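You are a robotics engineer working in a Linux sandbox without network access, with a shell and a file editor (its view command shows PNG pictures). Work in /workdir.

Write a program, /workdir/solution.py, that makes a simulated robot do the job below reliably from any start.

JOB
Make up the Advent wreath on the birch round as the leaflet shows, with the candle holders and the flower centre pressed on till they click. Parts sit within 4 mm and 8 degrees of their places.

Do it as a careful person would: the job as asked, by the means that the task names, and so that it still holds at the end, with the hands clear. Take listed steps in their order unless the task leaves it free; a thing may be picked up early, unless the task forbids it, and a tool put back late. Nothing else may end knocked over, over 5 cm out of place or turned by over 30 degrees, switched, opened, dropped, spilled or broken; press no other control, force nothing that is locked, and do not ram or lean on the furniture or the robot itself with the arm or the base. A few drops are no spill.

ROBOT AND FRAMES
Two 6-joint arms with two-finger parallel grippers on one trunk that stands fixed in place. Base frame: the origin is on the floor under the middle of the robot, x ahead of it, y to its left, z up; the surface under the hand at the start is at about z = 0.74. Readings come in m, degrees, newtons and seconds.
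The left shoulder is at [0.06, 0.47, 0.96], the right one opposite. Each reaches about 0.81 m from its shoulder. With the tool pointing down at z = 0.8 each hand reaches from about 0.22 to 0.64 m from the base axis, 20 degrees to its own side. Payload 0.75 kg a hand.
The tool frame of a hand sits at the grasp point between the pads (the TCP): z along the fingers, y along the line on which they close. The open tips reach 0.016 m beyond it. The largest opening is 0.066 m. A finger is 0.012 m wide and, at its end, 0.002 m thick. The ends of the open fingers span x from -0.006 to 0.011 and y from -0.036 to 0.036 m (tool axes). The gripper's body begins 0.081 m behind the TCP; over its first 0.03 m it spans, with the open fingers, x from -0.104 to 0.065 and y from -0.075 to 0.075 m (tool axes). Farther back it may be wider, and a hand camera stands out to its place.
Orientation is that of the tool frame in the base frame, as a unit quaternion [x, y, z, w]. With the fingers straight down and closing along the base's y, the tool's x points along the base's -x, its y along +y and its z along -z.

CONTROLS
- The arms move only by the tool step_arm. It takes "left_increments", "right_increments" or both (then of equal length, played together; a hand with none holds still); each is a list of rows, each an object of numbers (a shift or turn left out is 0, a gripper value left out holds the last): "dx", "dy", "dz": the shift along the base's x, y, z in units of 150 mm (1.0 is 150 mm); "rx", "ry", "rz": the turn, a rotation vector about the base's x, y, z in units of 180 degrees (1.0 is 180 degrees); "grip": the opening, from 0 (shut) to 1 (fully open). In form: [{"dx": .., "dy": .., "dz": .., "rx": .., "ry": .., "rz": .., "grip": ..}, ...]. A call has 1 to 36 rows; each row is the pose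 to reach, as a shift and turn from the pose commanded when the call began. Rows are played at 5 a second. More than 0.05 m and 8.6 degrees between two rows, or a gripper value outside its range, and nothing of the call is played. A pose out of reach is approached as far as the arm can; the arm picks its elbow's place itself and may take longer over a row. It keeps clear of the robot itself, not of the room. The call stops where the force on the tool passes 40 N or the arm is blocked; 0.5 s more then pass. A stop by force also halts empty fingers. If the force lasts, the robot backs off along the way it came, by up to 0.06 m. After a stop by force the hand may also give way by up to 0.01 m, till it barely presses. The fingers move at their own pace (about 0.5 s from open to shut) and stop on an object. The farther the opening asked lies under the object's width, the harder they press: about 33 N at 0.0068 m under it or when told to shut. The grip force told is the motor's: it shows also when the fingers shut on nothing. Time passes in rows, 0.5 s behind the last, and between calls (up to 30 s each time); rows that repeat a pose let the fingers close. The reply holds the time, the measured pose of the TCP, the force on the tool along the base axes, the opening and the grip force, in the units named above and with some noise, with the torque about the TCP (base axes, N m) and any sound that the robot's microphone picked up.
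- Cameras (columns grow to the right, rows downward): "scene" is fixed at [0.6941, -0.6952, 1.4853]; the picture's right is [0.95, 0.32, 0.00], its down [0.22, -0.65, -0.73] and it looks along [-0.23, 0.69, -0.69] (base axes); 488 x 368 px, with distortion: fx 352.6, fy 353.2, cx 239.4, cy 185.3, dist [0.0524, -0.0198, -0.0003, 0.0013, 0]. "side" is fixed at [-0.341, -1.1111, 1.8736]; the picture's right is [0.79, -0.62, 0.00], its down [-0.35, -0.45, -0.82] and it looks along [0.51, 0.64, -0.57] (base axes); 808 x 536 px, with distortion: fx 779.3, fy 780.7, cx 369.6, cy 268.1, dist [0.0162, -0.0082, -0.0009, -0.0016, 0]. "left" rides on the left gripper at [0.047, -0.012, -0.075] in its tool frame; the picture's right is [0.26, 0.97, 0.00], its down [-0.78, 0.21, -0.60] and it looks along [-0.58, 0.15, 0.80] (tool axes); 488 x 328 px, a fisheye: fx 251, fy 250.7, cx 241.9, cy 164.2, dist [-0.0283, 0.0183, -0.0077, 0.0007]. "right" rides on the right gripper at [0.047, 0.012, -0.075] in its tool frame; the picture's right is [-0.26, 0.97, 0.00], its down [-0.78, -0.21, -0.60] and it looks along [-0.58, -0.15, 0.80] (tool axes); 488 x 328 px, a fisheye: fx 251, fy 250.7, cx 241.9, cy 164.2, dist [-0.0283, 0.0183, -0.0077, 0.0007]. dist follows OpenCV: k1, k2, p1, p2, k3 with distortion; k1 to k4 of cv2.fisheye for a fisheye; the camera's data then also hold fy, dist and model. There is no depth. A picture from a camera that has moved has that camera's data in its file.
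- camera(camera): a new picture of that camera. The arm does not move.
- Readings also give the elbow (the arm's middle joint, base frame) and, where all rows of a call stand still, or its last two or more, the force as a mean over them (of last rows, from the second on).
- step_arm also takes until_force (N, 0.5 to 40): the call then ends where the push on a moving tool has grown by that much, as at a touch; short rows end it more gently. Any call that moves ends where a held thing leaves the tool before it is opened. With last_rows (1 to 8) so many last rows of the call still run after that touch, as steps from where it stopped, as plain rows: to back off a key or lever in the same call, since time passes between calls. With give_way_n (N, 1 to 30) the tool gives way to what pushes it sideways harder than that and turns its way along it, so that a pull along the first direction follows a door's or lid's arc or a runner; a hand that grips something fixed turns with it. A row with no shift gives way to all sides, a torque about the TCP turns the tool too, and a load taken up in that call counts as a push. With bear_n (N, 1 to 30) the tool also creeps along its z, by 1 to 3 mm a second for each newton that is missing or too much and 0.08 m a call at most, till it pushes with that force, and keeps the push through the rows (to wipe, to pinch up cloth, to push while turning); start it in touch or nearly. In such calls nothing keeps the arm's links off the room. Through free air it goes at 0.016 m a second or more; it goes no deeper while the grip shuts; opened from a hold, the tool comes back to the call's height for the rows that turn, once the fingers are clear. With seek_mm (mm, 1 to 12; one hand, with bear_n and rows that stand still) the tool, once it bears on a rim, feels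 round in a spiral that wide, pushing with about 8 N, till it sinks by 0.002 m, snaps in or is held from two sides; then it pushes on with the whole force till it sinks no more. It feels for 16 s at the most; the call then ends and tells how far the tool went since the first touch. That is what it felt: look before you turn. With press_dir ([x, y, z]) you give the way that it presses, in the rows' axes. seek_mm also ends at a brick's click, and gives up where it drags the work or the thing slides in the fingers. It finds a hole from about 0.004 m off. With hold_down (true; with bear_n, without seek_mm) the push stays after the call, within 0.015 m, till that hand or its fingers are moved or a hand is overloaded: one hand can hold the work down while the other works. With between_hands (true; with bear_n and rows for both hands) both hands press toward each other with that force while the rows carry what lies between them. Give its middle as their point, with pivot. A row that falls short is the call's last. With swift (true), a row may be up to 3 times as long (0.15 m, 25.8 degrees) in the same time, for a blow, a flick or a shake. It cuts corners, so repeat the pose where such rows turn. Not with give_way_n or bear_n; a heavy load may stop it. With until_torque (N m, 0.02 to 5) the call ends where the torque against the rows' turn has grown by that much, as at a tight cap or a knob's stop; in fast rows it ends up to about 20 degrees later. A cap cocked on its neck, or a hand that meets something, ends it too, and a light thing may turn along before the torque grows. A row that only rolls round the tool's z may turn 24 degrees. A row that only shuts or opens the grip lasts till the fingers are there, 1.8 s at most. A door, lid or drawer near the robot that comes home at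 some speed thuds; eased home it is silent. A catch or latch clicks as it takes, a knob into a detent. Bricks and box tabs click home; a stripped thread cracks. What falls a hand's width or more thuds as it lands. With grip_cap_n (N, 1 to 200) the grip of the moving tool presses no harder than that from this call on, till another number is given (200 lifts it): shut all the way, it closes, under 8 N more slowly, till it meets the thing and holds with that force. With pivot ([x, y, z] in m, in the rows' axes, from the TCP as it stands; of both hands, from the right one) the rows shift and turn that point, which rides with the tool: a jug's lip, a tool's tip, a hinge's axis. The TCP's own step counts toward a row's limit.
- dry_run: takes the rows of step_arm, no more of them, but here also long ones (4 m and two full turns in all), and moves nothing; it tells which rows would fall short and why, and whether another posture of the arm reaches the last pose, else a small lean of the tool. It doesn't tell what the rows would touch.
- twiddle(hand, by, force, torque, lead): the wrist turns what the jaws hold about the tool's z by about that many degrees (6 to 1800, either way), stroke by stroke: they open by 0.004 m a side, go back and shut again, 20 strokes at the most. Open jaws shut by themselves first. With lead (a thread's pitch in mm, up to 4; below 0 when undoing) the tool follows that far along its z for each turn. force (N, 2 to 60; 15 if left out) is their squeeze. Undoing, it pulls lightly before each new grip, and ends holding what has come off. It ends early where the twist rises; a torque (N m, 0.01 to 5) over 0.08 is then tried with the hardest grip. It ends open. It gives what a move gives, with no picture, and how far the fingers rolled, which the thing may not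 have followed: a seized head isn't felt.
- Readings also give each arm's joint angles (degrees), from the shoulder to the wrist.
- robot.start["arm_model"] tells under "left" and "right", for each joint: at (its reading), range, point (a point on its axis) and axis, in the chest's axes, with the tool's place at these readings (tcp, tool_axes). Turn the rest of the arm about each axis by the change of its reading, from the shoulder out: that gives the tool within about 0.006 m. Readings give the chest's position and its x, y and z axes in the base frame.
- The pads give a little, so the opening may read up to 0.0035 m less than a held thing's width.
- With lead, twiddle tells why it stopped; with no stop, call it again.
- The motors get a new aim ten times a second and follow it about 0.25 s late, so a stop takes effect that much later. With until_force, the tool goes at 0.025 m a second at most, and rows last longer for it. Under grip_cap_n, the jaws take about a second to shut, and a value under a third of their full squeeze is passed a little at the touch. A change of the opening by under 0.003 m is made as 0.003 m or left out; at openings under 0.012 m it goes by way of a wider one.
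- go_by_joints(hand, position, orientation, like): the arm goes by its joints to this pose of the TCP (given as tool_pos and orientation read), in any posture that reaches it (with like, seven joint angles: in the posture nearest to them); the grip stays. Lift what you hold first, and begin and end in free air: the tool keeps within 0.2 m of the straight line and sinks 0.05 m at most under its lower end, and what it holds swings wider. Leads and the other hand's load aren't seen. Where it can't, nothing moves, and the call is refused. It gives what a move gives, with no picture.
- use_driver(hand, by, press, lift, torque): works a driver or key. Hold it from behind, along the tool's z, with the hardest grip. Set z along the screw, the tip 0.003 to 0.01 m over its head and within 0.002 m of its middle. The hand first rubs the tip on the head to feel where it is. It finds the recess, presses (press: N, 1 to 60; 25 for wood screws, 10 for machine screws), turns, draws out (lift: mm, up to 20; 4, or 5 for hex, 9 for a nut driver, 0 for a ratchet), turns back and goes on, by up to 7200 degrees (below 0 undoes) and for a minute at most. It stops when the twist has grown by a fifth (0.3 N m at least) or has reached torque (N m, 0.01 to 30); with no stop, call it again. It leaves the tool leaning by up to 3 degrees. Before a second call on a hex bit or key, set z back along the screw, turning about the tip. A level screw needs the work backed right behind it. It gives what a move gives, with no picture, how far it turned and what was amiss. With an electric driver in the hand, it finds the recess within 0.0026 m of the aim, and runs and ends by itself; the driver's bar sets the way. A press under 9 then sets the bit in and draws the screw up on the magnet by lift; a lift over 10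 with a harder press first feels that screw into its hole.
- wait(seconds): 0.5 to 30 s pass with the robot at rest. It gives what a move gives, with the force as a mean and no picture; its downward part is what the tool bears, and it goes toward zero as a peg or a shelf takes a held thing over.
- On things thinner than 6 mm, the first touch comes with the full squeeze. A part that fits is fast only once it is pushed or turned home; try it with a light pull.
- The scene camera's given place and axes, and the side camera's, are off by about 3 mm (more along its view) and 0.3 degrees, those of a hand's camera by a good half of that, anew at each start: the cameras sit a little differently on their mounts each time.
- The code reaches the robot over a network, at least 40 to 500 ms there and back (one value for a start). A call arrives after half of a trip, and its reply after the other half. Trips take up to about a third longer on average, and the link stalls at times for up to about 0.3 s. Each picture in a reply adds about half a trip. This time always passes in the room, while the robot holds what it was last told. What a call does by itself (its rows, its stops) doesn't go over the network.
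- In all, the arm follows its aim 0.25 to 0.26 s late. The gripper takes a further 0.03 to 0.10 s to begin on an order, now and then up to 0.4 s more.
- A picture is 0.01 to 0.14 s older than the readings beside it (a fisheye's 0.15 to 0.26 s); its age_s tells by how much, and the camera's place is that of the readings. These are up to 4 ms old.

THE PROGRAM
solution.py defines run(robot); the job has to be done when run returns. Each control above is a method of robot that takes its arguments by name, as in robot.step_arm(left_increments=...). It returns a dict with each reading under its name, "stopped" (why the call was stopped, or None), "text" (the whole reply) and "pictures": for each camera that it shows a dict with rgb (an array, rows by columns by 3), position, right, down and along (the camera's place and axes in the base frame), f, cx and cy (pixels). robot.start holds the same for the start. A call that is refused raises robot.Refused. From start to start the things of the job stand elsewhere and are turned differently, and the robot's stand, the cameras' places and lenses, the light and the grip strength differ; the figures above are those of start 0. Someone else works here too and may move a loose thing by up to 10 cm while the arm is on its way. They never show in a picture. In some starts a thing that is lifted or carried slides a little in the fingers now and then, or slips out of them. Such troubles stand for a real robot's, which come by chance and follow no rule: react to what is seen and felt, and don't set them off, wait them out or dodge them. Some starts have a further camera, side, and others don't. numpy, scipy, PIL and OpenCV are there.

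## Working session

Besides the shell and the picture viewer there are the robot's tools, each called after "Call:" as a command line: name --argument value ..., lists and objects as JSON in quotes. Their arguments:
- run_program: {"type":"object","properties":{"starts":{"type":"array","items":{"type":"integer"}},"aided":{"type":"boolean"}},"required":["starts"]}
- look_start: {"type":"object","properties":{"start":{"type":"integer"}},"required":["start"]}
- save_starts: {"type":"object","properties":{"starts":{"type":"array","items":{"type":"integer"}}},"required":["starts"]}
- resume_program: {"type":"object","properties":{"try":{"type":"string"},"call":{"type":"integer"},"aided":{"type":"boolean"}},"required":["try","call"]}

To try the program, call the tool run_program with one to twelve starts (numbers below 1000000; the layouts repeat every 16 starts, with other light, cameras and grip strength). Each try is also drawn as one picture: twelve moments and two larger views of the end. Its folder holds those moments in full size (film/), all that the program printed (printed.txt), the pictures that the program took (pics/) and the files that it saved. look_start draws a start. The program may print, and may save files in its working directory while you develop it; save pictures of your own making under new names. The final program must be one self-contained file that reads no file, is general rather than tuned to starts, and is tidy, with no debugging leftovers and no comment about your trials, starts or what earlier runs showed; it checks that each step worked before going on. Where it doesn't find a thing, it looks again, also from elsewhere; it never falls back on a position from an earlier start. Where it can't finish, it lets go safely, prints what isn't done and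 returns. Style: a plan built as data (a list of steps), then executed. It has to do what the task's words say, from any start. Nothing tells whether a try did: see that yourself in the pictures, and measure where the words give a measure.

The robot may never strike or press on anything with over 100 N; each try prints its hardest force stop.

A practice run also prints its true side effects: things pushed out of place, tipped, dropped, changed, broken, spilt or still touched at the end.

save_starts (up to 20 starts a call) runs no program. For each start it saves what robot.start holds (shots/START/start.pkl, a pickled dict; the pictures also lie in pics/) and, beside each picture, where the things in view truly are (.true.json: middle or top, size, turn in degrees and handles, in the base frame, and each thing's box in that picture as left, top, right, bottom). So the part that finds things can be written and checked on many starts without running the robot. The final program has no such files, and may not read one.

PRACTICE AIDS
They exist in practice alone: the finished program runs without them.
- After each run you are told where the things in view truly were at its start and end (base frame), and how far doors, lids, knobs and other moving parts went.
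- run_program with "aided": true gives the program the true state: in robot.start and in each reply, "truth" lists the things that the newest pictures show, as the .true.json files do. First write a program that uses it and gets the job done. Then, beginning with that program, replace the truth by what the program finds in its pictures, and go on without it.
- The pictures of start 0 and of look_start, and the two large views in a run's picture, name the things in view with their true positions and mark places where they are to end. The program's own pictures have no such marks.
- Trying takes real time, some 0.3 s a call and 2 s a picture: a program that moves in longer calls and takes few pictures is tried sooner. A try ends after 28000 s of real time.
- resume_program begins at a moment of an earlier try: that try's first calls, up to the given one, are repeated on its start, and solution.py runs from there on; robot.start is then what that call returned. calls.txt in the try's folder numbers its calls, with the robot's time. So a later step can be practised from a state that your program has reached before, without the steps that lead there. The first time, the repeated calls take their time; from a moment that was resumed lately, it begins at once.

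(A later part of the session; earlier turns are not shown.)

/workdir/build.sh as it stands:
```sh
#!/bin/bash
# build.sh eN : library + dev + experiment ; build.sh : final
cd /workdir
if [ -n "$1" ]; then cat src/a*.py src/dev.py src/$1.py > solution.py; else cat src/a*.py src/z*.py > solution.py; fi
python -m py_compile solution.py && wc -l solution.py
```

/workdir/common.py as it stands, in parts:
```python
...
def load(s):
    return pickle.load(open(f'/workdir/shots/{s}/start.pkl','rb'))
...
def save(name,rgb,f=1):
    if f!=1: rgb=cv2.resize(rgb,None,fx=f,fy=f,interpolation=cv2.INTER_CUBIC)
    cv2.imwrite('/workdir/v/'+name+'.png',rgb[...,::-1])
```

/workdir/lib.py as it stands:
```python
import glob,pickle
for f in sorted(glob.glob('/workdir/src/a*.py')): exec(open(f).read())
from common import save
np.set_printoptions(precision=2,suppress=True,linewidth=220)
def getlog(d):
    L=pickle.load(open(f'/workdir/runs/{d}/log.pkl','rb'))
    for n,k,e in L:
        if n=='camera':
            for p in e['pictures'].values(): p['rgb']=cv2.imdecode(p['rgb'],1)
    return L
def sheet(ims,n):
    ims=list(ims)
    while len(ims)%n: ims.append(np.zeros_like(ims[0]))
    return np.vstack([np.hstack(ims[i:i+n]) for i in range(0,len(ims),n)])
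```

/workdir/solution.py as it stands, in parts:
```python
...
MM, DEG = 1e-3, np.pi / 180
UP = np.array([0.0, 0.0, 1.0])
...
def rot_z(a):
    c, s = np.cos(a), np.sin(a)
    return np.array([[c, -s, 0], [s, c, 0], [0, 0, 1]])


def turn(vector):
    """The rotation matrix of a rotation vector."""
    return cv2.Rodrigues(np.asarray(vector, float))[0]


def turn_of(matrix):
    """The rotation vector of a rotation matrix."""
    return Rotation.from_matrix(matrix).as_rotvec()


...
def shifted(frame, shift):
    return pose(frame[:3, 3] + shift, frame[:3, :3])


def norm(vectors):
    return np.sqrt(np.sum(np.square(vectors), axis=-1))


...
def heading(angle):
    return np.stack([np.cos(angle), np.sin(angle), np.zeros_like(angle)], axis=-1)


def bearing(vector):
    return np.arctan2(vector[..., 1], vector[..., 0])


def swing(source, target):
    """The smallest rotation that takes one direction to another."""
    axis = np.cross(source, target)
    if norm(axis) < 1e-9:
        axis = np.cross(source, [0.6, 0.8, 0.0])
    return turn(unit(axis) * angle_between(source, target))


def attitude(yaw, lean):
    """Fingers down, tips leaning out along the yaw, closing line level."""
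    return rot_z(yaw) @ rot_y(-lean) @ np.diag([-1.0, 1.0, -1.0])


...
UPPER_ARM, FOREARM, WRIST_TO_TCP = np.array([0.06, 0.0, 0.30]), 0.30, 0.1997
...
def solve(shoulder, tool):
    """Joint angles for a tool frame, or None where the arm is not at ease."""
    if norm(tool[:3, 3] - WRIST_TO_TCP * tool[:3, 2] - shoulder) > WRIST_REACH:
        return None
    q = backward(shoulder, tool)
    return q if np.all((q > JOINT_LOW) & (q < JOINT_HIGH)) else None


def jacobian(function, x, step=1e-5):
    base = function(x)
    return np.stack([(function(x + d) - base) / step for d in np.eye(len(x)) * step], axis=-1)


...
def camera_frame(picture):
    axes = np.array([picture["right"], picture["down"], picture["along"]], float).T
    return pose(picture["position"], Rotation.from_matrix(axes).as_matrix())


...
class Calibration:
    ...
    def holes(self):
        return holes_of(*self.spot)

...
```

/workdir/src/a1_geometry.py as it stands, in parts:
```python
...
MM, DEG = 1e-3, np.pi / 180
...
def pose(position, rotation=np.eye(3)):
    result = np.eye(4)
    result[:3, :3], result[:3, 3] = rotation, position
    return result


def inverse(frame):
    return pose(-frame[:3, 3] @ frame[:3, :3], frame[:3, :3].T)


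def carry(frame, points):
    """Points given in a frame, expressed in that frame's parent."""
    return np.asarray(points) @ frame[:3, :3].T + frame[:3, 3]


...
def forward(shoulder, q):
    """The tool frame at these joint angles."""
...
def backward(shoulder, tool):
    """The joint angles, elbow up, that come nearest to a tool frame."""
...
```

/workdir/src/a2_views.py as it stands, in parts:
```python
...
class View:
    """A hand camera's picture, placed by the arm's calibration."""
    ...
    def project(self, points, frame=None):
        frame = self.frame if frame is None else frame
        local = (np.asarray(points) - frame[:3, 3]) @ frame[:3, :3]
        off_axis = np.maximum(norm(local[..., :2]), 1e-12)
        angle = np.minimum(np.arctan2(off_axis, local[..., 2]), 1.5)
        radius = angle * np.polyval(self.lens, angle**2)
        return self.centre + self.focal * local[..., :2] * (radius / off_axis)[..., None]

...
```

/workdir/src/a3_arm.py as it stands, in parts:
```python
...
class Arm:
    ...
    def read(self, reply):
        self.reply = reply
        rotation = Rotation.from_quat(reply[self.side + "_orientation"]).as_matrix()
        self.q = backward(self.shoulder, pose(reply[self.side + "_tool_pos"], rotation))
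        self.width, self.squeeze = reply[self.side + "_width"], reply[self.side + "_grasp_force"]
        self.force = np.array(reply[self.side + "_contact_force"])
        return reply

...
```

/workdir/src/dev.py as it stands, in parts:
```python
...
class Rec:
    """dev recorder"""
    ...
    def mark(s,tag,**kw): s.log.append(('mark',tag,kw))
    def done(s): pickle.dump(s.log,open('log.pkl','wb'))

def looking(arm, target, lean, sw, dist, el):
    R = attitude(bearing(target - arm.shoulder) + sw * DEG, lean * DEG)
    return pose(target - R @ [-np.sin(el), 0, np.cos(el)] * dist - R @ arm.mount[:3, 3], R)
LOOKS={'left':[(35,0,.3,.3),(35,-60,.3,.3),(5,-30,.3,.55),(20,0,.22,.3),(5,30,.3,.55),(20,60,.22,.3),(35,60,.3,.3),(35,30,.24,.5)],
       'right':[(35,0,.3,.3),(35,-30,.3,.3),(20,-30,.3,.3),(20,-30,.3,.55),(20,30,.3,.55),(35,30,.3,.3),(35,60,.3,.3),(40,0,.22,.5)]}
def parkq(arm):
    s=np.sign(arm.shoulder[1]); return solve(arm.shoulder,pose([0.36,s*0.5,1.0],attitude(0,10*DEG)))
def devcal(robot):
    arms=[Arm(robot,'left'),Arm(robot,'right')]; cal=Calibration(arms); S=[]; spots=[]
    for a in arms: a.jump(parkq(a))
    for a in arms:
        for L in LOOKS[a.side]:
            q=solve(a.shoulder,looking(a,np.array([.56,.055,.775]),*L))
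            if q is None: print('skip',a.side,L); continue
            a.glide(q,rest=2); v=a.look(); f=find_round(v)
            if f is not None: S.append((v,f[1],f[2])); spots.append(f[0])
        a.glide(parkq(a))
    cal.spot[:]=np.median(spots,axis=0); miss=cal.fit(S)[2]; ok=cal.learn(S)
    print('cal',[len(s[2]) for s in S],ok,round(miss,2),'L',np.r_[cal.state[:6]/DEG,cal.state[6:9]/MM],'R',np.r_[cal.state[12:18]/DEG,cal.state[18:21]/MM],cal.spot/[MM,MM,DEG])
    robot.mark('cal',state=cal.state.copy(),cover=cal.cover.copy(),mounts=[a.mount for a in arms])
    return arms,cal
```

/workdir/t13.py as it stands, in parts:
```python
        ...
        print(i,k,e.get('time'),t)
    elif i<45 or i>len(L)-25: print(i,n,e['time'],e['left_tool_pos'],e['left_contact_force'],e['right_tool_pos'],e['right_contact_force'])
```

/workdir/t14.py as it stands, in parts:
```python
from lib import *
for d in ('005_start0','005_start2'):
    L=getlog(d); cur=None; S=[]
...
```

```bash
cd /workdir
cat >> lib.py <<'E'
class FakeArm:
    def __init__(s,side,mount,errors):
        s.side=side;s.shoulder=np.array([.06,.47 if side=='left' else -.47,.96]);s.mount=mount;s.errors=errors;s.width=.066
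def replay(d,calfrom=None):
    """-> log, arms, list of (index, view, last reply, last mark)"""
    L=getlog(d); C=[e for n,k,e in (getlog(calfrom) if calfrom else L) if n=='mark' and k=='cal'][0]
    arms={h:FakeArm(h,C['mounts'][i],C['state'][12*i:12*i+12]) for i,h in enumerate(('left','right'))}
    V=[];last=None;mk=None
    for i,(n,k,e) in enumerate(L):
        if n=='mark': mk=(k,e)
        elif n=='camera':
            h=k['camera']
            if h in arms:
                if last: arms[h].width=last[h+'_width']
                v=View(e['pictures'][h],arms[h]); v.i=i; v.last=last; v.mark=mk; v.truth=e.get('truth'); V.append(v)
        else: last=e
    return L,arms,V,C
def toolof(arm,r):
    q=backward(arm.shoulder,pose(r[arm.side+'_tool_pos'],Rotation.from_quat(r[arm.side+'_orientation']).as_matrix()))
    return forward(arm.shoulder,q+arm.errors[:6])
def draw(im,uv,f=1,col=(0,255,0),closed=False):
    cv2.polylines(im,[np.round(((np.asarray(uv)+.5)*f-.5)*8).astype(np.int32)],closed,col,1,cv2.LINE_AA,3)
def big(v,f=2): return cv2.resize(v.rgb,None,fx=f,fy=f,interpolation=cv2.INTER_CUBIC)
E
cat > t16.py <<'E'
from lib import *
ims=[]
for d in ('005_start0',):
  L,arms,V,C=replay(d)
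  for v in V[-5:]:
    T=toolof(arms['left'],v.last); im=np.clip((big(v)/255.)**.6*255,0,255).astype(np.uint8)
    for z in (-.081,-.111):
        P=np.array([[-.104,-.075,z],[.065,-.075,z],[.065,.075,z],[-.104,.075,z],[-.104,-.075,z]]); P=np.concatenate([np.linspace(a,b,10) for a,b in zip(P,P[1:])])
        draw(im,v.project(carry(T,P)),2)
    for s in(-1,1): draw(im,v.project(carry(T,[[-.006,s*.036,.016],[.011,s*.036,.016],[.011,s*.033,.016],[-.006,s*.033,.016]])),2,(255,0,0),True)
    draw(im,v.project(carry(T,[[0,0,0],[0,0,-.2]])),2,(0,0,255))
    ims.append(np.rot90(im,2)[:560,150:800])
save('a',sheet(ims,3))
E
python t16.py
```

```text
(no output)
```

View /workdir/v/a.png

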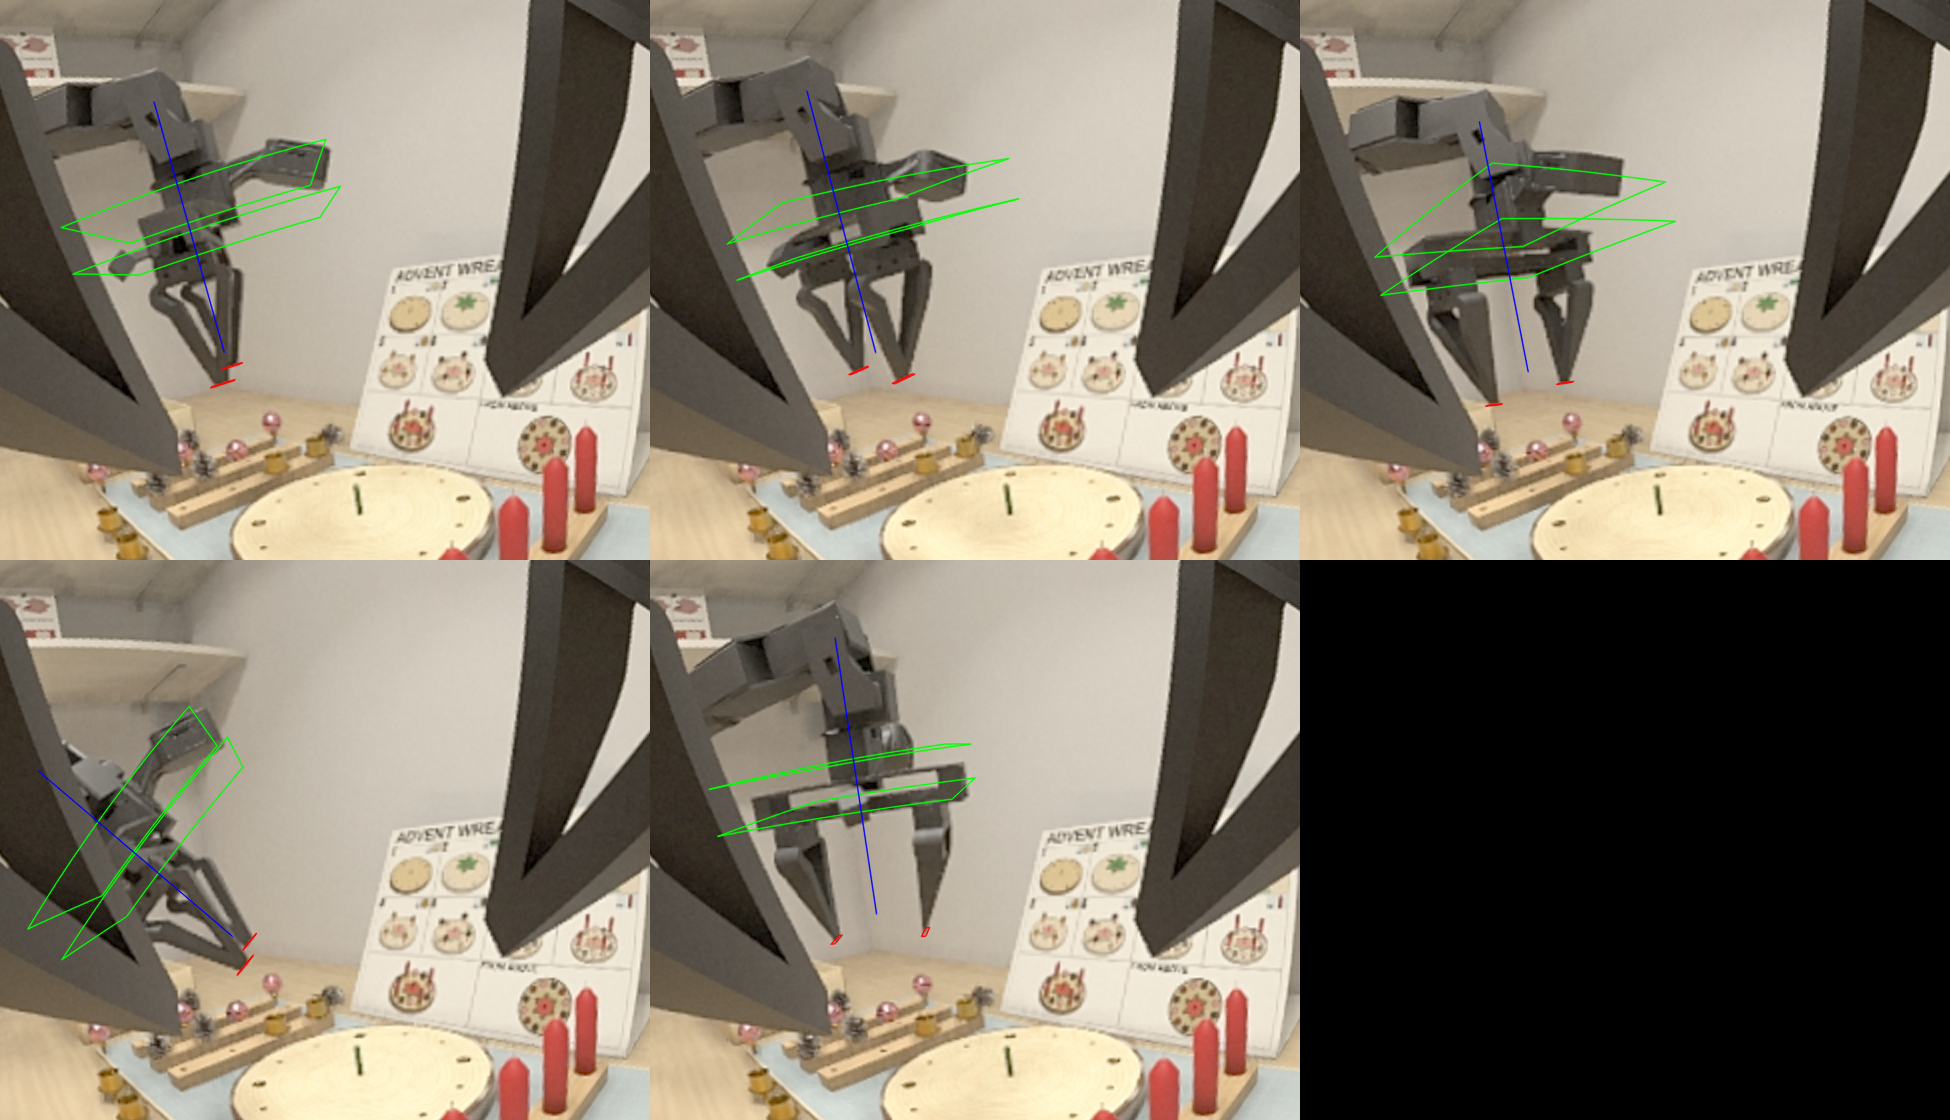

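```bash
cd /workdir && cat > t17.py <<'E'
from lib import *
L,arms,V,C=replay('005_start0'); ims=[]
for v,ax in ((V[-5],0),(V[-2],0),(V[-1],1)):
    T=toolof(arms['left'],v.last); print(carry(inverse(T),v.eye))
    a=np.arange(-.13,.11,.0004); z=np.arange(-.25,.03,.0004); A,Z=np.meshgrid(a,z); P=np.zeros(A.shape+(3,)); P[...,ax]=A; P[...,2]=Z
    uv=v.project(carry(T,P)).astype(np.float32); im=cv2.remap(v.rgb,uv[...,0],uv[...,1],cv2.INTER_CUBIC); im=np.clip((im/255.)**.55*255,0,255).astype(np.uint8)
    for g in range(-120,110,20):
        x=int((g*MM+.13)/.0004); cv2.line(im,(x,0),(x,700),(0,160,0) if g else (255,0,0),1); cv2.putText(im,str(g),(x+2,12),0,.4,(0,0,255))
    for g in range(-240,30,20):
        y=int((g*MM+.25)/.0004); cv2.line(im,(0,y),(700,y),(0,160,0) if g else (255,0,0),1); cv2.putText(im,str(g),(2,y-2),0,.4,(0,0,255))
    ims.append(im)
save('a',np.hstack(ims))
E
python t17.py
```

```text
[-0.06 -0.36 -0.04]
[-0.08 -0.36 -0.03]
[ 0.33 -0.11 -0.11]
```

View /workdir/v/a.png

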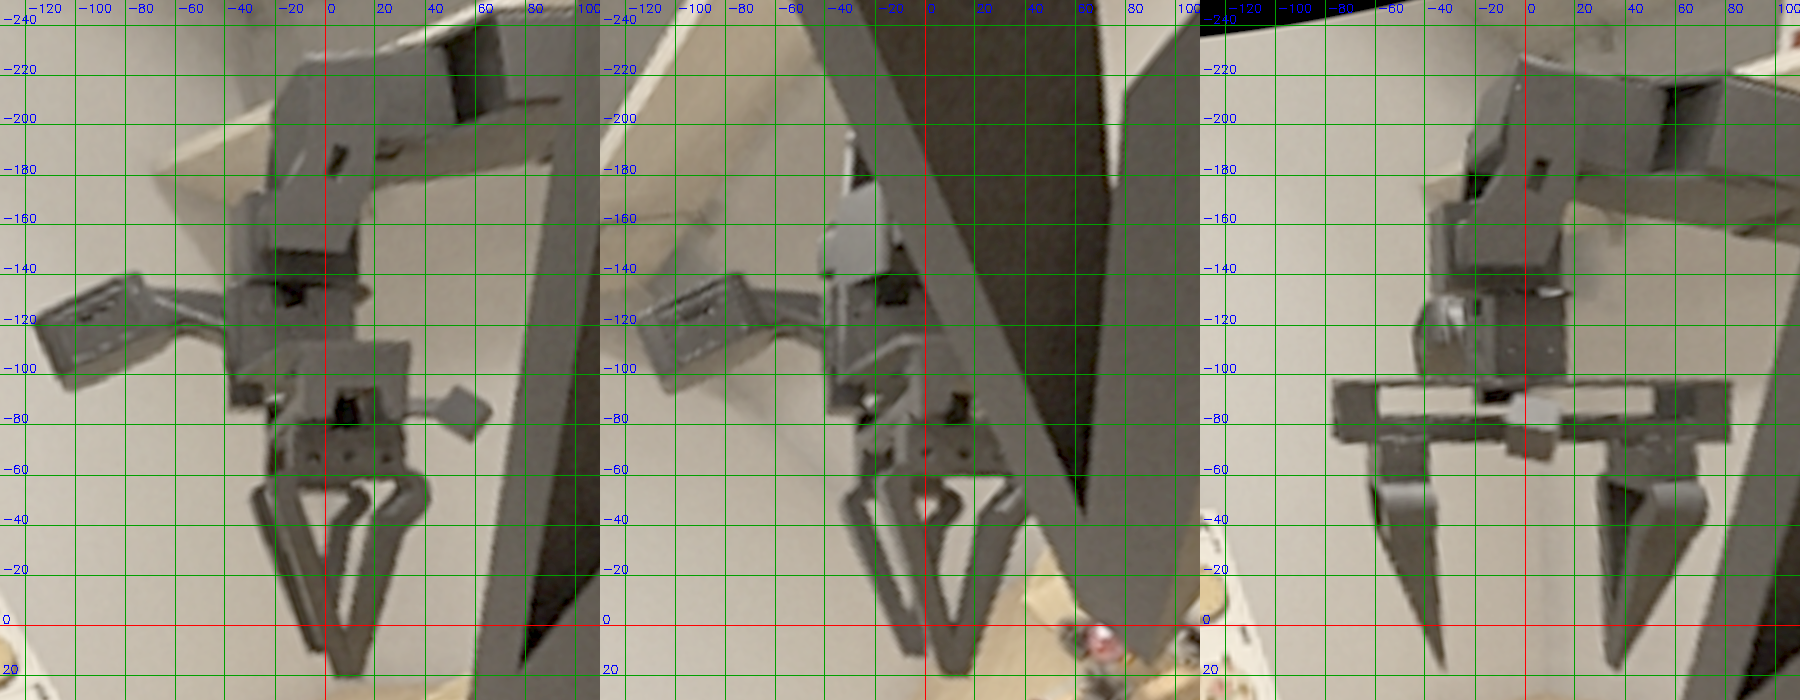

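```bash
cd /workdir
cat > src/a3_arm.py <<'E'


# -------------------------------------------------------------------- arms

MAX_OPENING = 0.066
# How far a joint rests from its aim after being dragged to larger or to smaller angles.
LAG_UP = np.array([-0.22, 0.35, -0.3, -0.25, -0.25, -0.25]) * DEG
LAG_DOWN = np.array([0.2, 2.5, 0.7, 0.25, 0.45, 0.25]) * DEG


def between(start, end, pace, spin=6 * DEG):
    """Frames along a straight line, the end included."""
    shift, twist = (end - start)[:3, 3], turn_of(end[:3, :3] @ start[:3, :3].T)
    count = int(np.ceil(max(norm(shift) / pace, norm(twist) / spin, 1)))
    return [pose(start[:3, 3] + share * shift, turn(share * twist) @ start[:3, :3])
            for share in np.arange(1, count + 1) / count]


def sweep(shoulder, start, end, pace=0.03):
    """Joint angles along a straight line in joint space, easing out."""
    for count in range(1, 200):
        path = start + np.sin(np.linspace(0, np.pi / 2, count + 1))[:, None] * (end - start)
        frames = [forward(shoulder, q) for q in path]
        if all(len(between(a, b, pace)) == 1 for a, b in zip(frames, frames[1:])):
            return list(path[1:])


class Arm:
    """One arm. Joint angles are the motors'; frames are the calibrated ones."""

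    def __init__(self, robot, side):
        self.robot, self.side, self.errors = robot, side, np.zeros(12)
        model, start = robot.start["arm_model"][side], robot.start
        self.shoulder = np.array(start["chest position"]) + np.array(model["point"][1]) @ np.array(start["chest axes"])
        self.read(start)
        self.aim = self.q.copy()
        self.mount = inverse(forward(self.shoulder, self.q)) @ camera_frame(start["pictures"][side])
        self.lag = np.array([LAG_UP, LAG_DOWN])
        self.random = np.random.default_rng(0)

    def read(self, reply):
        self.reply = reply
        rotation = Rotation.from_quat(reply[self.side + "_orientation"]).as_matrix()
        self.q = backward(self.shoulder, pose(reply[self.side + "_tool_pos"], rotation))
        self.width, self.squeeze = reply[self.side + "_width"], reply[self.side + "_grasp_force"]
        self.force = np.array(reply[self.side + "_contact_force"])
        return reply

    def tool_at(self, q):
        return forward(self.shoulder, q + self.errors[:6])

    @property
    def tool(self):
        return self.tool_at(self.q)

    def joints_for(self, tool):
        return backward(self.shoulder, tool) - self.errors[:6]

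    def look(self):
        view = View(self.robot.camera(camera=self.side)["pictures"][self.side], self)
        self.q = view.q.copy()
        return view

    def send(self, frames, grip=None, **options):
        """Play motor frames as the rows of one call."""
        origin, rows = forward(self.shoulder, self.aim), []
        for frame in frames:
            shift, spin = (frame - origin)[:3, 3] / 0.15, turn_of(frame[:3, :3] @ origin[:3, :3].T) / np.pi
            rows.append(dict(zip(("dx", "dy", "dz", "rx", "ry", "rz"), np.r_[shift, spin].round(9).tolist())))
            if grip is not None:
                rows[-1]["grip"] = float(np.clip(grip / MAX_OPENING, 0, 1))
        reply = self.read(self.robot.step_arm(**{self.side + "_increments": rows}, **options))
        self.aim = backward(self.shoulder, frames[-1])
        return reply

    def shift(self, shift, rows=1, rest=0, **options):
        origin = forward(self.shoulder, self.aim)
        shares = np.minimum(np.arange(1, rows + rest + 1) / rows, 1)
        return self.send([shifted(origin, share * np.asarray(shift)) for share in shares], **options)

    def set_grip(self, opening, **options):
        return self.shift(np.zeros(3), grip=opening, **options)

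    def drive(self, path, rest=0, **options):
        """Drag the joints along a path of angles, each aim leading by the joint's friction."""
        frames, last, lag = [forward(self.shoulder, self.aim)], self.q, self.q - self.aim
        for q in path:
            moving = np.clip(np.abs(q - last) / (0.15 * DEG), 0, 1)
            lag = np.clip(lag + moving * (np.where(q > last, LAG_UP, LAG_DOWN) - lag), LAG_UP, LAG_DOWN)
            frames += between(frames[-1], forward(self.shoulder, q - lag), 0.049, 8.5 * DEG)
            last = q
        frames = frames[1:] + frames[-1:] * rest
        for first in range(0, len(frames), 36):
            self.send(frames[first:first + 36], **options)
        self.lag = np.array([LAG_UP, LAG_DOWN])

    def line(self, tool, pace=0.015, **options):
        self.drive([self.joints_for(frame) for frame in between(self.tool, tool, pace)], **options)

    def glide(self, q, **options):
        self.drive(sweep(self.shoulder, self.q, q), **options)

    def jump(self, q):
        """Go to q by the robot's own planner, which also resets its aim."""
        tool = forward(self.shoulder, q)
        self.read(self.robot.go_by_joints(hand=self.side, position=tool[:3, 3].tolist(),
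                                          orientation=Rotation.from_matrix(tool[:3, :3]).as_quat().tolist(),
                                          like=list(self.reply[self.side + "_joint angles"])))
        self.aim = np.array(q)

    def nudge(self, point, target, weights=(1, 1, 0.5), learn=True):
        """One shift of the aim that should bring a point of the tool to a target despite friction."""
        origin, before = forward(self.shoulder, self.aim), self.q
        aiming = jacobian(lambda shift: backward(self.shoulder, shifted(origin, shift)), np.zeros(3))
        moving = jacobian(lambda q: carry(self.tool_at(q), point), before)
        wanted, lag = target - carry(self.tool, point), before - self.aim
        low, high = np.minimum(self.lag[0], lag), np.maximum(self.lag[1], lag)
        doubt = self.random.normal(size=(6, 1, 6)) * np.array([0.03, 0.06, 0.08, 0.08, 0.1, 0.08]) * DEG
        best = wanted
        for spread in (12 * MM, 5 * MM, 2 * MM, 0.7 * MM):
            shifts = np.vstack([best, best + self.random.normal(size=(1500, 3)) * spread])
            behind = lag - shifts @ aiming.T + np.concatenate([doubt, -doubt])
            misses = ((np.clip(behind, low, high) - behind) @ moving.T - wanted) * weights
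            best = shifts[np.argmin(np.mean(np.sum(misses**2, -1), 0) + 0.003 * np.sum(shifts**2, -1))]
        self.shift(best, rows=int(norm(best) / 0.012) + 1, rest=1)
        if learn:
            lag, moved = self.q - self.aim, self.q - before
            self.lag[0] = np.where(moved > 0.1 * DEG, (self.lag[0] + lag) / 2, np.minimum(self.lag[0], lag))
            self.lag[1] = np.where(moved < -0.1 * DEG, (self.lag[1] + lag) / 2, np.maximum(self.lag[1], lag))
        return carry(self.tool, point) - target

    def settle(self, point, target, tolerance, tries=10):
        """Nudge until a point of the tool is at a target; tells whether it got there."""
        tolerance = np.asarray(tolerance)
        miss = carry(self.tool, point) - target
        for _ in range(tries):
            if norm(miss / tolerance) < 1:
                break
            miss = self.nudge(point, target, tolerance.min() / tolerance)
        return norm(miss / tolerance) < 1
E
python - <<'E'
s=open('/workdir/src/dev.py').read()
s=s.replace("(20,60,.22,.3),(35,60,.3,.3),(35,30,.24,.5)]","(20,60,.26,.3),(35,60,.3,.3)]").replace(",(35,60,.3,.3),(40,0,.22,.5)]","]").replace("(20,0,.22,.3)","(20,0,.25,.3)")
s=s.replace("a.glide(q,rest=2); v=a.look()","a.glide(q,rest=1); v=a.look()")
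s=s.replace("def devcal(robot):","def devcal(robot,yc=None):").replace("cal.spot[:]=np.median(spots,axis=0);","cal.spot[:]=np.median(spots,axis=0)\n    if yc: cal.spot[:]=[.56,yc,0]; cal.cover[24,24]=cal.cover[25,25]=1e-6\n   ")
s+='''
def truthof(o,name,near):
    T=[t for t in o.get('truth',[]) if name in t['name']]
    return min(T,key=lambda t:norm(np.array(t['centre'])-near)) if T else None
def tsettle(a,point,target,tol,tries=10,tag=''):
    out=[]; Rz=rot_z(a.q[0]); tol=np.array(tol)*MM
    m=carry(a.tool,point)-target; out.append(m@Rz/MM)
    for k in range(tries):
        if norm(m/tol)<1: break
        m=a.nudge(point,target,tol.min()/tol); out.append(m@Rz/MM)
    print('settle',tag,' '.join('(%.1f %.1f %.1f)'%tuple(o) for o in out))
def state(a,point,target,tag=''):
    Rz=rot_z(a.q[0]); print(tag,np.round((carry(a.tool,point)-target)@Rz/MM,1),'lag',(a.q-a.aim)/DEG,'F',np.round(a.force@Rz),'w %.1f sq %.0f'%(a.width/MM,a.squeeze))
'''
open('/workdir/src/dev.py','w').write(s)
E
cat > src/e6.py <<'E'

def run(robot):
    r=Rec(robot)
    try: main(r)
    finally: r.done()
Z=np.zeros(3)
def high(a,T,z=0.92):
    T=T.copy(); T[2,3]=z; w=T[:3,3]-WRIST_TO_TCP*T[:3,2]-a.shoulder
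    if norm(w)>.595: T[:3,3]-=heading(bearing(w))*(norm(w)-.595)*1.1
    return T
def main(r):
    (L,R),cal=devcal(r,.08)
    R.glide(R.joints_for(pose([.42,-.13,.93],attitude(60*DEG,40*DEG))))
    for name,foot,gh,hole in (('bauble',[.525,.41,.752],.038,2),('pine',[.455,.34,.752],.034,4),('holder',[.369,.227,.740],.028,3)):
        foot=np.array(foot); g=foot+gh*UP; Rg=attitude(bearing(g-L.shoulder)+(15*DEG if name=='pine' else 0),33*DEG)
        G=pose(g-Rg@[.002,0,.004],Rg); pre=shifted(G,-.07*Rg[:,2]+.02*UP)
        L.glide(L.joints_for(high(L,pre)),grip=.066); L.line(pre,rest=1); r.mark('pre',name=name); v=L.look()
        L.line(shifted(G,-.012*Rg[:,2]),pace=.01); tsettle(L,Z,G[:3,3],(1,1,1.5),tag='grasp'); L.look()
        L.set_grip(0); L.shift(Z); state(L,Z,G[:3,3],'shut'); r.mark('shut',name=name); L.look()
        tip=carry(inverse(L.tool),foot); ax=L.tool[2,:3].copy()
        L.line(shifted(L.tool,.025*UP),pace=.004); state(L,tip,foot,'lift')
        L.line(high(L,L.tool,.89),rest=1); r.mark('held',name=name); L.look()
        h=cal.holes[hole]; Rp=attitude(bearing(h-L.shoulder),33*DEG); Rp=swing(Rp@ax,UP)@Rp
        P=pose(h-Rp@tip,Rp)
        L.glide(L.joints_for(high(L,P,.89))); L.line(shifted(P,.04*UP),rest=1); r.mark('over',name=name); v=L.look(); R.look()
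        L.line(shifted(P,.010*UP),pace=.008); tsettle(L,tip,h+.003*UP,(.5,.5,1.2),tag='hover'); r.mark('hover',name=name,tip=tip); L.look(); R.look()
        for d in (0,3,6,9,12,14):
            L.nudge(tip,h-d*MM*UP,(1,1,1),learn=False); state(L,tip,h,'down %d'%d)
        r.mark('down',name=name); L.look(); R.look()
        if name=='holder':
            for k in range(7): L.shift(-.008*UP,rows=3); state(L,tip,h,'press')
            L.shift(.056*UP,rows=4)
        L.set_grip(.055); L.line(shifted(L.tool,-.06*L.tool[:3,2]+.02*UP),pace=.008,rest=1); r.mark('after',name=name); L.look()
        o=r.camera(camera='right'); print('TRUTH',truthof(o,name,h),h)
        L.line(high(L,L.tool))
E
./build.sh e6; python - <<'E'
exec(open('/workdir/solution.py').read())
class A: pass
import pickle
M=pickle.load(open('/workdir/mount.pkl','rb'))
for h in M:
    a=A();a.shoulder=np.array([.06,.47 if h=='left' else -.47,.96]);a.mount=M[h]
    for l in LOOKS[h]:
        T=looking(a,np.array([.56,.055,.775]),*l);print(h,l,T[:3,3],solve(a.shoulder,T) is not None)
E
```

```text
587 solution.py
left (35, 0, 0.3, 0.3) [0.45 0.16 0.92] True
left (35, -60, 0.3, 0.3) [0.6  0.21 0.92] True
left (5, -30, 0.3, 0.55) [0.53 0.18 0.94] True
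left (20, 0, 0.25, 0.3) [0.51 0.12 0.92] True
left (5, 30, 0.3, 0.55) [0.44 0.09 0.94] True
left (20, 60, 0.26, 0.3) [0.47 0.04 0.93] True
left (35, 60, 0.3, 0.3) [0.41 0.01 0.92] True
right (35, 0, 0.3, 0.3) [ 0.46 -0.07  0.92] True
right (35, -30, 0.3, 0.3) [ 0.41 -0.    0.92] True
right (20, -30, 0.3, 0.3) [0.46 0.01 0.96] True
right (20, -30, 0.3, 0.55) [ 0.41 -0.    0.91] True
right (20, 30, 0.3, 0.55) [ 0.53 -0.11  0.91] True
right (35, 30, 0.3, 0.3) [ 0.54 -0.1   0.92] True
```

Call:
run_program --starts '[0]' --aided true

```text
start 0: the program ran to its end; ended at 217 s after 159 calls; force stops 1, the hardest at 41 N; side effects: none; picture: runs/007_start0/film.png
truly, at the start (base frame, m): red candle middle [0.455, -0.11, 0.8], turned -90.0 degrees; pine cone pick middle [0.455, 0.34, 0.779], turned -90.0 degrees; bauble pick middle [0.406, 0.462, 0.775], turned 30.0 degrees; red candle middle [0.525, -0.11, 0.8], turned -90.0 degrees; pine cone pick middle [0.525, 0.34, 0.779], turned -90.0 degrees; bauble pick middle [0.525, 0.41, 0.779], turned -90.0 degrees; red candle middle [0.595, -0.11, 0.8], turned -90.0 degrees; pine cone pick middle [0.577, 0.494, 0.775], turned -30.0 degrees; bauble pick middle [0.595, 0.376, 0.77], turned -179.0 degrees; red candle middle [0.665, -0.11, 0.8], turned -90.0 degrees; pine cone pick middle [0.752, 0.346, 0.759], turned -117.0 degrees; bauble pick middle [0.697, 0.42, 0.775], turned -176.0 degrees; green leaf whorl middle [0.728, -0.262, 0.753], turned 177.0 degrees; red petal whorl middle [0.475, -0.303, 0.754], turned 159.0 degrees; candle holder middle [0.369, 0.227, 0.758], turned -135.0 degrees; candle holder middle [0.374, 0.316, 0.758], turned 128.0 degrees
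truly, at the end (base frame, m): red candle middle [0.455, -0.11, 0.8], turned -90.0 degrees; pine cone pick middle [0.462, 0.106, 0.785], turned -116.0 degrees; bauble pick middle [0.406, 0.462, 0.775], turned 30.0 degrees; red candle middle [0.525, -0.11, 0.8], turned -90.0 degrees; pine cone pick middle [0.525, 0.34, 0.779], turned -90.0 degrees; bauble pick middle [0.536, 0.179, 0.785], turned -103.0 degrees; red candle middle [0.595, -0.11, 0.8], turned -90.0 degrees; pine cone pick middle [0.577, 0.494, 0.775], turned -30.0 degrees; bauble pick middle [0.595, 0.375, 0.77], turned -179.0 degrees; red candle middle [0.665, -0.11, 0.8], turned -90.0 degrees; pine cone pick middle [0.752, 0.346, 0.759], turned -117.0 degrees; bauble pick middle [0.697, 0.42, 0.775], turned -176.0 degrees; green leaf whorl middle [0.728, -0.262, 0.753], turned 178.0 degrees; red petal whorl middle [0.475, -0.303, 0.754], turned 158.0 degrees; candle holder middle [0.481, 0.15, 0.788], turned -137.0 degrees; candle holder middle [0.374, 0.316, 0.758], turned 128.0 degrees
 (0.9 -0.3 1.3) (0.3 0.3 1.2) (0.2 0.3 1.2) (0.5 0.3 1.4) (0.3 -0.0 1.3) (0.6 -0.0 1.5) (0.4 0.1 1.5) (-0.3 -0.0 1.2)
down 0 [-0.9 -0.2  0.7] lag [ 0.22  0.23 -0.3  -1.16  0.6   1.48] F [2. 0. 2.] w 36.0 sq 33
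down 3 [-1.   0.  -3.7] lag [ 0.22  0.17  0.74 -1.22  0.01  1.6 ] F [-8.  1.  3.] w 36.0 sq 33
down 6 [-0.3  0.5 -4. ] lag [ 0.14 -0.08  0.29 -0.9   0.6   1.25] F [-6.  1.  6.] w 36.0 sq 34
down 9 [ 2.3  0.4 -3.8] lag [ 0.26 -0.62  0.29 -1.06  0.37  1.36] F [-8.  1. 12.] w 36.0 sq 33
down 12 [ 5.9  0.1 -4.3] lag [ 0.31 -1.14 -0.5  -1.6  -0.09  1.96] F [-1.  0. 18.] w 36.0 sq 33
down 14 [  4.1   1.  -10.7] lag [ 0.27 -1.21 -0.83 -2.07 -0.36  2.36] F [ 4.  1. 16.] w 35.8 sq 33
press [  4.9   1.2 -11.4] lag [ 0.17 -2.21 -0.56  0.44 -0.07 -0.47] F [-6.  2. 20.] w 35.8 sq 33
press [  6.    1.2 -12.9] lag [ 0.15 -3.08 -0.37  1.28  0.22 -1.51] F [-12.   0.  28.] w 35.8 sq 32
   # 170 step_arm 203.8 stopped in row 3 (left hand): the force on the tool passed its limit at 41 N (the readings are from after the stop); the commanded pose is now the measured one ['stops so far: 1, the hardest at 41 N', 'stopped in row 3 (left hand): the force on the tool passed its limit at 41 N (the readings are from after the stop); the commanded pose is now the measured one']
press [  8.3   1.1 -14.5] lag [ 0.08 -3.82 -0.31  3.32  0.31 -3.65] F [-1. -1.  2.] w 35.6 sq 31
   # 171 step_arm 205.1 None ['stops so far: 1, the hardest at 41 N']
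press [  9.3   1.4 -14.8] lag [ 0.06 -4.89 -0.08  4.44  0.83 -4.6 ] F [-5.  0.  6.] w 35.6 sq 32
   # 172 step_arm 206.4 None ['stops so far: 1, the hardest at 41 N']
press [ 13.1   1.3 -14.9] lag [ 0.06 -5.74  0.19  7.48  0.23 -7.88] F [-8. -1. 14.] w 35.5 sq 32
   # 173 step_arm 207.8 None ['stops so far: 1, the hardest at 41 N']
press [ 16.4   1.6 -14.6] lag [  0.12  -6.68   0.42  10.88   0.   -11.27] F [-15.  -1.  20.] w 35.5 sq 31
   # 174 step_arm 209.2 None ['stops so far: 1, the hardest at 41 N']
press [ 21.1   1.3 -14.8] lag [ 0.19 -7.39  0.31  6.42 -0.18 -6.61] F [-13.  -0.  22.] w 34.6 sq 28
   # 175 step_arm 210.7 None ['stops so far: 1, the hardest at 41 N']
   # 176 step_arm 211.8 None ['stops so far: 1, the hardest at 41 N']
   # 177 step_arm 214.9 None ['stops so far: 1, the hardest at 41 N']
TRUTH {'name': 'candle holder', 'centre': [0.481, 0.15, 0.788], 'size': [0.038, 0.038, 0.037], 'yaw': -137.0, 'tilt': 49, 'foot_top_z': [0.756, 0.82]} [0.49 0.15 0.78]
   # 181 step_arm 216.5 None ['stops so far: 1, the hardest at 41 N']
```

```bash
cd /workdir && cat runs/$(ls runs | tail -1)/printed.txt | head -c 6000
```

```text
cal [6, 7, 10, 8, 8, 7, 6, 9, 8, 8, 7, 7] True 0.24 L [ 0.2  -0.07  0.16  0.45  0.32  1.38  0.91 -1.   -2.85] R [ 2.54  0.42 -0.52 -5.79 -1.26  3.41 -0.49 -0.35  1.82] [559.94  82.58   0.37]
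settle grasp (-6.3 -0.1 11.5) (1.6 -0.2 0.7) (1.4 -0.2 0.5) (-1.2 -0.3 -0.6) (-0.5 -0.3 -0.2)
shut [-0.4 -0.  -0. ] lag [ 0.15  1.49 -0.06 -0.54  0.5   0.52] F [1. 1. 0.] w 31.5 sq 33
lift [-0.8 -1.6 25.8] lag [ 0.11  2.29  0.72 -1.78 -0.1   2.01] F [-1. -1. -5.] w 31.3 sq 33
settle hover (-0.4 -0.6 7.3) (-1.0 0.3 -0.3) (-1.8 0.5 -1.0) (-0.8 0.4 -0.7) (-0.7 -0.6 -0.6) (-0.5 -0.8 -0.8) (-0.7 -0.4 -1.4) (-1.2 0.2 -1.9) (-1.1 0.2 -0.7) (0.2 0.4 -0.7)
down 0 [-0.4  0.4  0.5] lag [-0.09  0.22  0.74 -0.06  0.2   0.15] F [-7.  1.  2.] w 31.3 sq 33
down 3 [-0.1  0.5 -3. ] lag [-0.12  0.24  0.22  0.02  0.71  0.05] F [-4.  0.  4.] w 31.3 sq 33
down 6 [ 1.7  0.4 -3.3] lag [ 0.18 -0.01  0.24 -0.08  0.48  0.36] F [-4. -0.  4.] w 31.3 sq 33
down 9 [ 3.   0.4 -3.3] lag [-0.17 -0.47  0.44  0.22  0.58 -0.11] F [-9. -0.  9.] w 31.3 sq 33
down 12 [ 8.3  0.3 -3.9] lag [-0.21 -0.7  -1.18  0.46  0.3  -0.46] F [ 4. -1. 13.] w 31.3 sq 33
down 14 [ 8.   0.1 -4.3] lag [-0.17 -1.25 -1.59 -0.05 -0.25  0.17] F [ 8. -2. 18.] w 31.1 sq 33
TRUTH {'name': 'bauble pick', 'centre': [0.533, 0.18, 0.785], 'size': [0.034, 0.034, 0.055], 'yaw': -102.0, 'tilt': 0, 'foot_top_z': [0.758, 0.813]} [0.53 0.18 0.78]
settle grasp (-5.3 -3.9 12.0) (-0.0 -0.2 -0.8)
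shut [ 0.6 -0.1 -0.9] lag [-0.01  0.23  0.54 -0.58 -0.24  0.51] F [-8. -1.  3.] w 35.3 sq 33
lift [ 2.2 -0.6 28.7] lag [-0.02  2.04  0.52 -0.35 -0.34  0.17] F [ 1. -1. -3.] w 35.3 sq 32
settle hover (-1.0 -0.2 7.2) (0.1 0.1 -0.0)
down 0 [ 0.5  0.2 -0. ] lag [-0.24  0.31  0.66  0.63  0.49 -0.73] F [-7. -1.  2.] w 35.3 sq 33
down 3 [ 0.8  0.2 -2.2] lag [-0.16  0.24  0.49  0.39  0.85 -0.44] F [-4. -0.  2.] w 35.3 sq 33
down 6 [ 1.2  0.1 -4.4] lag [-0.15  0.31 -0.45  0.23  0.65 -0.44] F [ 3. -1.  6.] w 35.3 sq 33
down 9 [ 1.3  0.1 -4.5] lag [-0.13 -0.18  0.02  0.77  0.61 -0.91] F [-2.  0.  7.] w 35.3 sq 32
down 12 [  0.5  -1.8 -12.4] lag [-0.22 -0.09  0.48 -0.04  0.33 -0.26] F [-3. -2.  3.] w 35.3 sq 33
down 14 [  0.7  -1.2 -14. ] lag [-0.41  0.19 -0.38  0.97  0.32 -1.34] F [ 4. -1.  4.] w 35.3 sq 32
TRUTH {'name': 'pine cone pick', 'centre': [0.461, 0.107, 0.785], 'size': [0.039, 0.037, 0.054], 'yaw': -115.0, 'tilt': 0, 'foot_top_z': [0.758, 0.812]} [0.46 0.11 0.78]
settle grasp (-7.2 -0.4 12.4) (1.1 -0.2 0.2) (0.5 -0.7 -0.5)
shut [ 0.1 -0.4 -0.8] lag [-0.25  1.11  0.53 -0.85  0.05  0.8 ] F [-0. -1.  0.] w 36.0 sq 33
lift [ 0.2  0.9 28.2] lag [-0.09  1.89  0.05 -0.17  0.12  0.11] F [ 4.  0. -5.] w 36.0 sq 33
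settle hover (-0.6 -0.0 7.3) (-1.1 -0.4 -0.9) (-2.3 -0.3 -1.6) (0.9 -0.3 1.3) (0.3 0.3 1.2) (0.2 0.3 1.2) (0.5 0.3 1.4) (0.3 -0.0 1.3) (0.6 -0.0 1.5) (0.4 0.1 1.5) (-0.3 -0.0 1.2)
down 0 [-0.9 -0.2  0.7] lag [ 0.22  0.23 -0.3  -1.16  0.6   1.48] F [2. 0. 2.] w 36.0 sq 33
down 3 [-1.   0.  -3.7] lag [ 0.22  0.17  0.74 -1.22  0.01  1.6 ] F [-8.  1.  3.] w 36.0 sq 33
down 6 [-0.3  0.5 -4. ] lag [ 0.14 -0.08  0.29 -0.9   0.6   1.25] F [-6.  1.  6.] w 36.0 sq 34
down 9 [ 2.3  0.4 -3.8] lag [ 0.26 -0.62  0.29 -1.06  0.37  1.36] F [-8.  1. 12.] w 36.0 sq 33
down 12 [ 5.9  0.1 -4.3] lag [ 0.31 -1.14 -0.5  -1.6  -0.09  1.96] F [-1.  0. 18.] w 36.0 sq 33
down 14 [  4.1   1.  -10.7] lag [ 0.27 -1.21 -0.83 -2.07 -0.36  2.36] F [ 4.  1. 16.] w 35.8 sq 33
press [  4.9   1.2 -11.4] lag [ 0.17 -2.21 -0.56  0.44 -0.07 -0.47] F [-6.  2. 20.] w 35.8 sq 33
press [  6.    1.2 -12.9] lag [ 0.15 -3.08 -0.37  1.28  0.22 -1.51] F [-12.   0.  28.] w 35.8 sq 32
   # 170 step_arm 203.8 stopped in row 3 (left hand): the force on the tool passed its limit at 41 N (the readings are from after the stop); the commanded pose is now the measured one ['stops so far: 1, the hardest at 41 N', 'stopped in row 3 (left hand): the force on the tool passed its limit at 41 N (the readings are from after the stop); the commanded pose is now the measured one']
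press [  8.3   1.1 -14.5] lag [ 0.08 -3.82 -0.31  3.32  0.31 -3.65] F [-1. -1.  2.] w 35.6 sq 31
   # 171 step_arm 205.1 None ['stops so far: 1, the hardest at 41 N']
press [  9.3   1.4 -14.8] lag [ 0.06 -4.89 -0.08  4.44  0.83 -4.6 ] F [-5.  0.  6.] w 35.6 sq 32
   # 172 step_arm 206.4 None ['stops so far: 1, the hardest at 41 N']
press [ 13.1   1.3 -14.9] lag [ 0.06 -5.74  0.19  7.48  0.23 -7.88] F [-8. -1. 14.] w 35.5 sq 32
   # 173 step_arm 207.8 None ['stops so far: 1, the hardest at 41 N']
press [ 16.4   1.6 -14.6] lag [  0.12  -6.68   0.42  10.88   0.   -11.27] F [-15.  -1.  20.] w 35.5 sq 31
   # 174 step_arm 209.2 None ['stops so far: 1, the hardest at 41 N']
press [ 21.1   1.3 -14.8] lag [ 0.19 -7.39  0.31  6.42 -0.18 -6.61] F [-13.  -0.  22.] w 34.6 sq 28
   # 175 step_arm 210.7 None ['stops so far: 1, the hardest at 41 N']
   # 176 step_arm 211.8 None ['stops so far: 1, the hardest at 41 N']
   # 177 step_arm 214.9 None ['stops so far: 1, the hardest at 41 N']
TRUTH {'name': 'candle holder', 'centre': [0.481, 0.15, 0.788], 'size': [0.038, 0.038, 0.037], 'yaw': -137.0, 'tilt': 49, 'foot_top_z': [0.756, 0.82]} [0.49 0.15 0.78]
   # 181 step_arm 216.5 None ['stops so far: 1, the hardest at 41 N']
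```

```bash
cd /workdir && cat > t18.py <<'E'
from lib import *
L,arms,V,C=replay('007_start0'); V=V[13:]
for k,v in enumerate(V): print(k,v.arm.side,v.mark[0],v.mark[1].get('name'),np.round(v.q/DEG))
ims=[np.rot90(v.rgb,2) for v in V]
n=len(V)//3
pick=[0,2,3,6,8,7,9,10]
save('a',sheet([ims[b*n+i] for b in range(3) for i in pick],4))
E
python t18.py | head -13
```

```text
0 left pre bauble [-8.  8. 35.  0. 13. -2.]
1 left pre bauble [-8. 26. 28.  2.  3. -4.]
2 left shut bauble [-8. 25. 28.  2.  3. -4.]
3 left held bauble [-8. 12. 25.  0. 20. -2.]
4 left over bauble [-32.  29.   5.   0.  23.  -2.]
5 right over bauble [ 35.  11.  20.  42.  26. -55.]
6 left hover bauble [-32.  33.   6.  -1.  18.  -1.]
7 right hover bauble [ 35.  12.  20.  42.  26. -55.]
8 left down bauble [-32.  34.   8.  -1.  12.  -1.]
9 right down bauble [ 35.  12.  20.  42.  26. -55.]
10 left after bauble [-31.  22.  16.  -1.  18.  -1.]
11 right after bauble [ 35.  12.  20.  42.  26. -55.]
12 left pre pine [-26.   2.  44.  45.  17. -65.]
```

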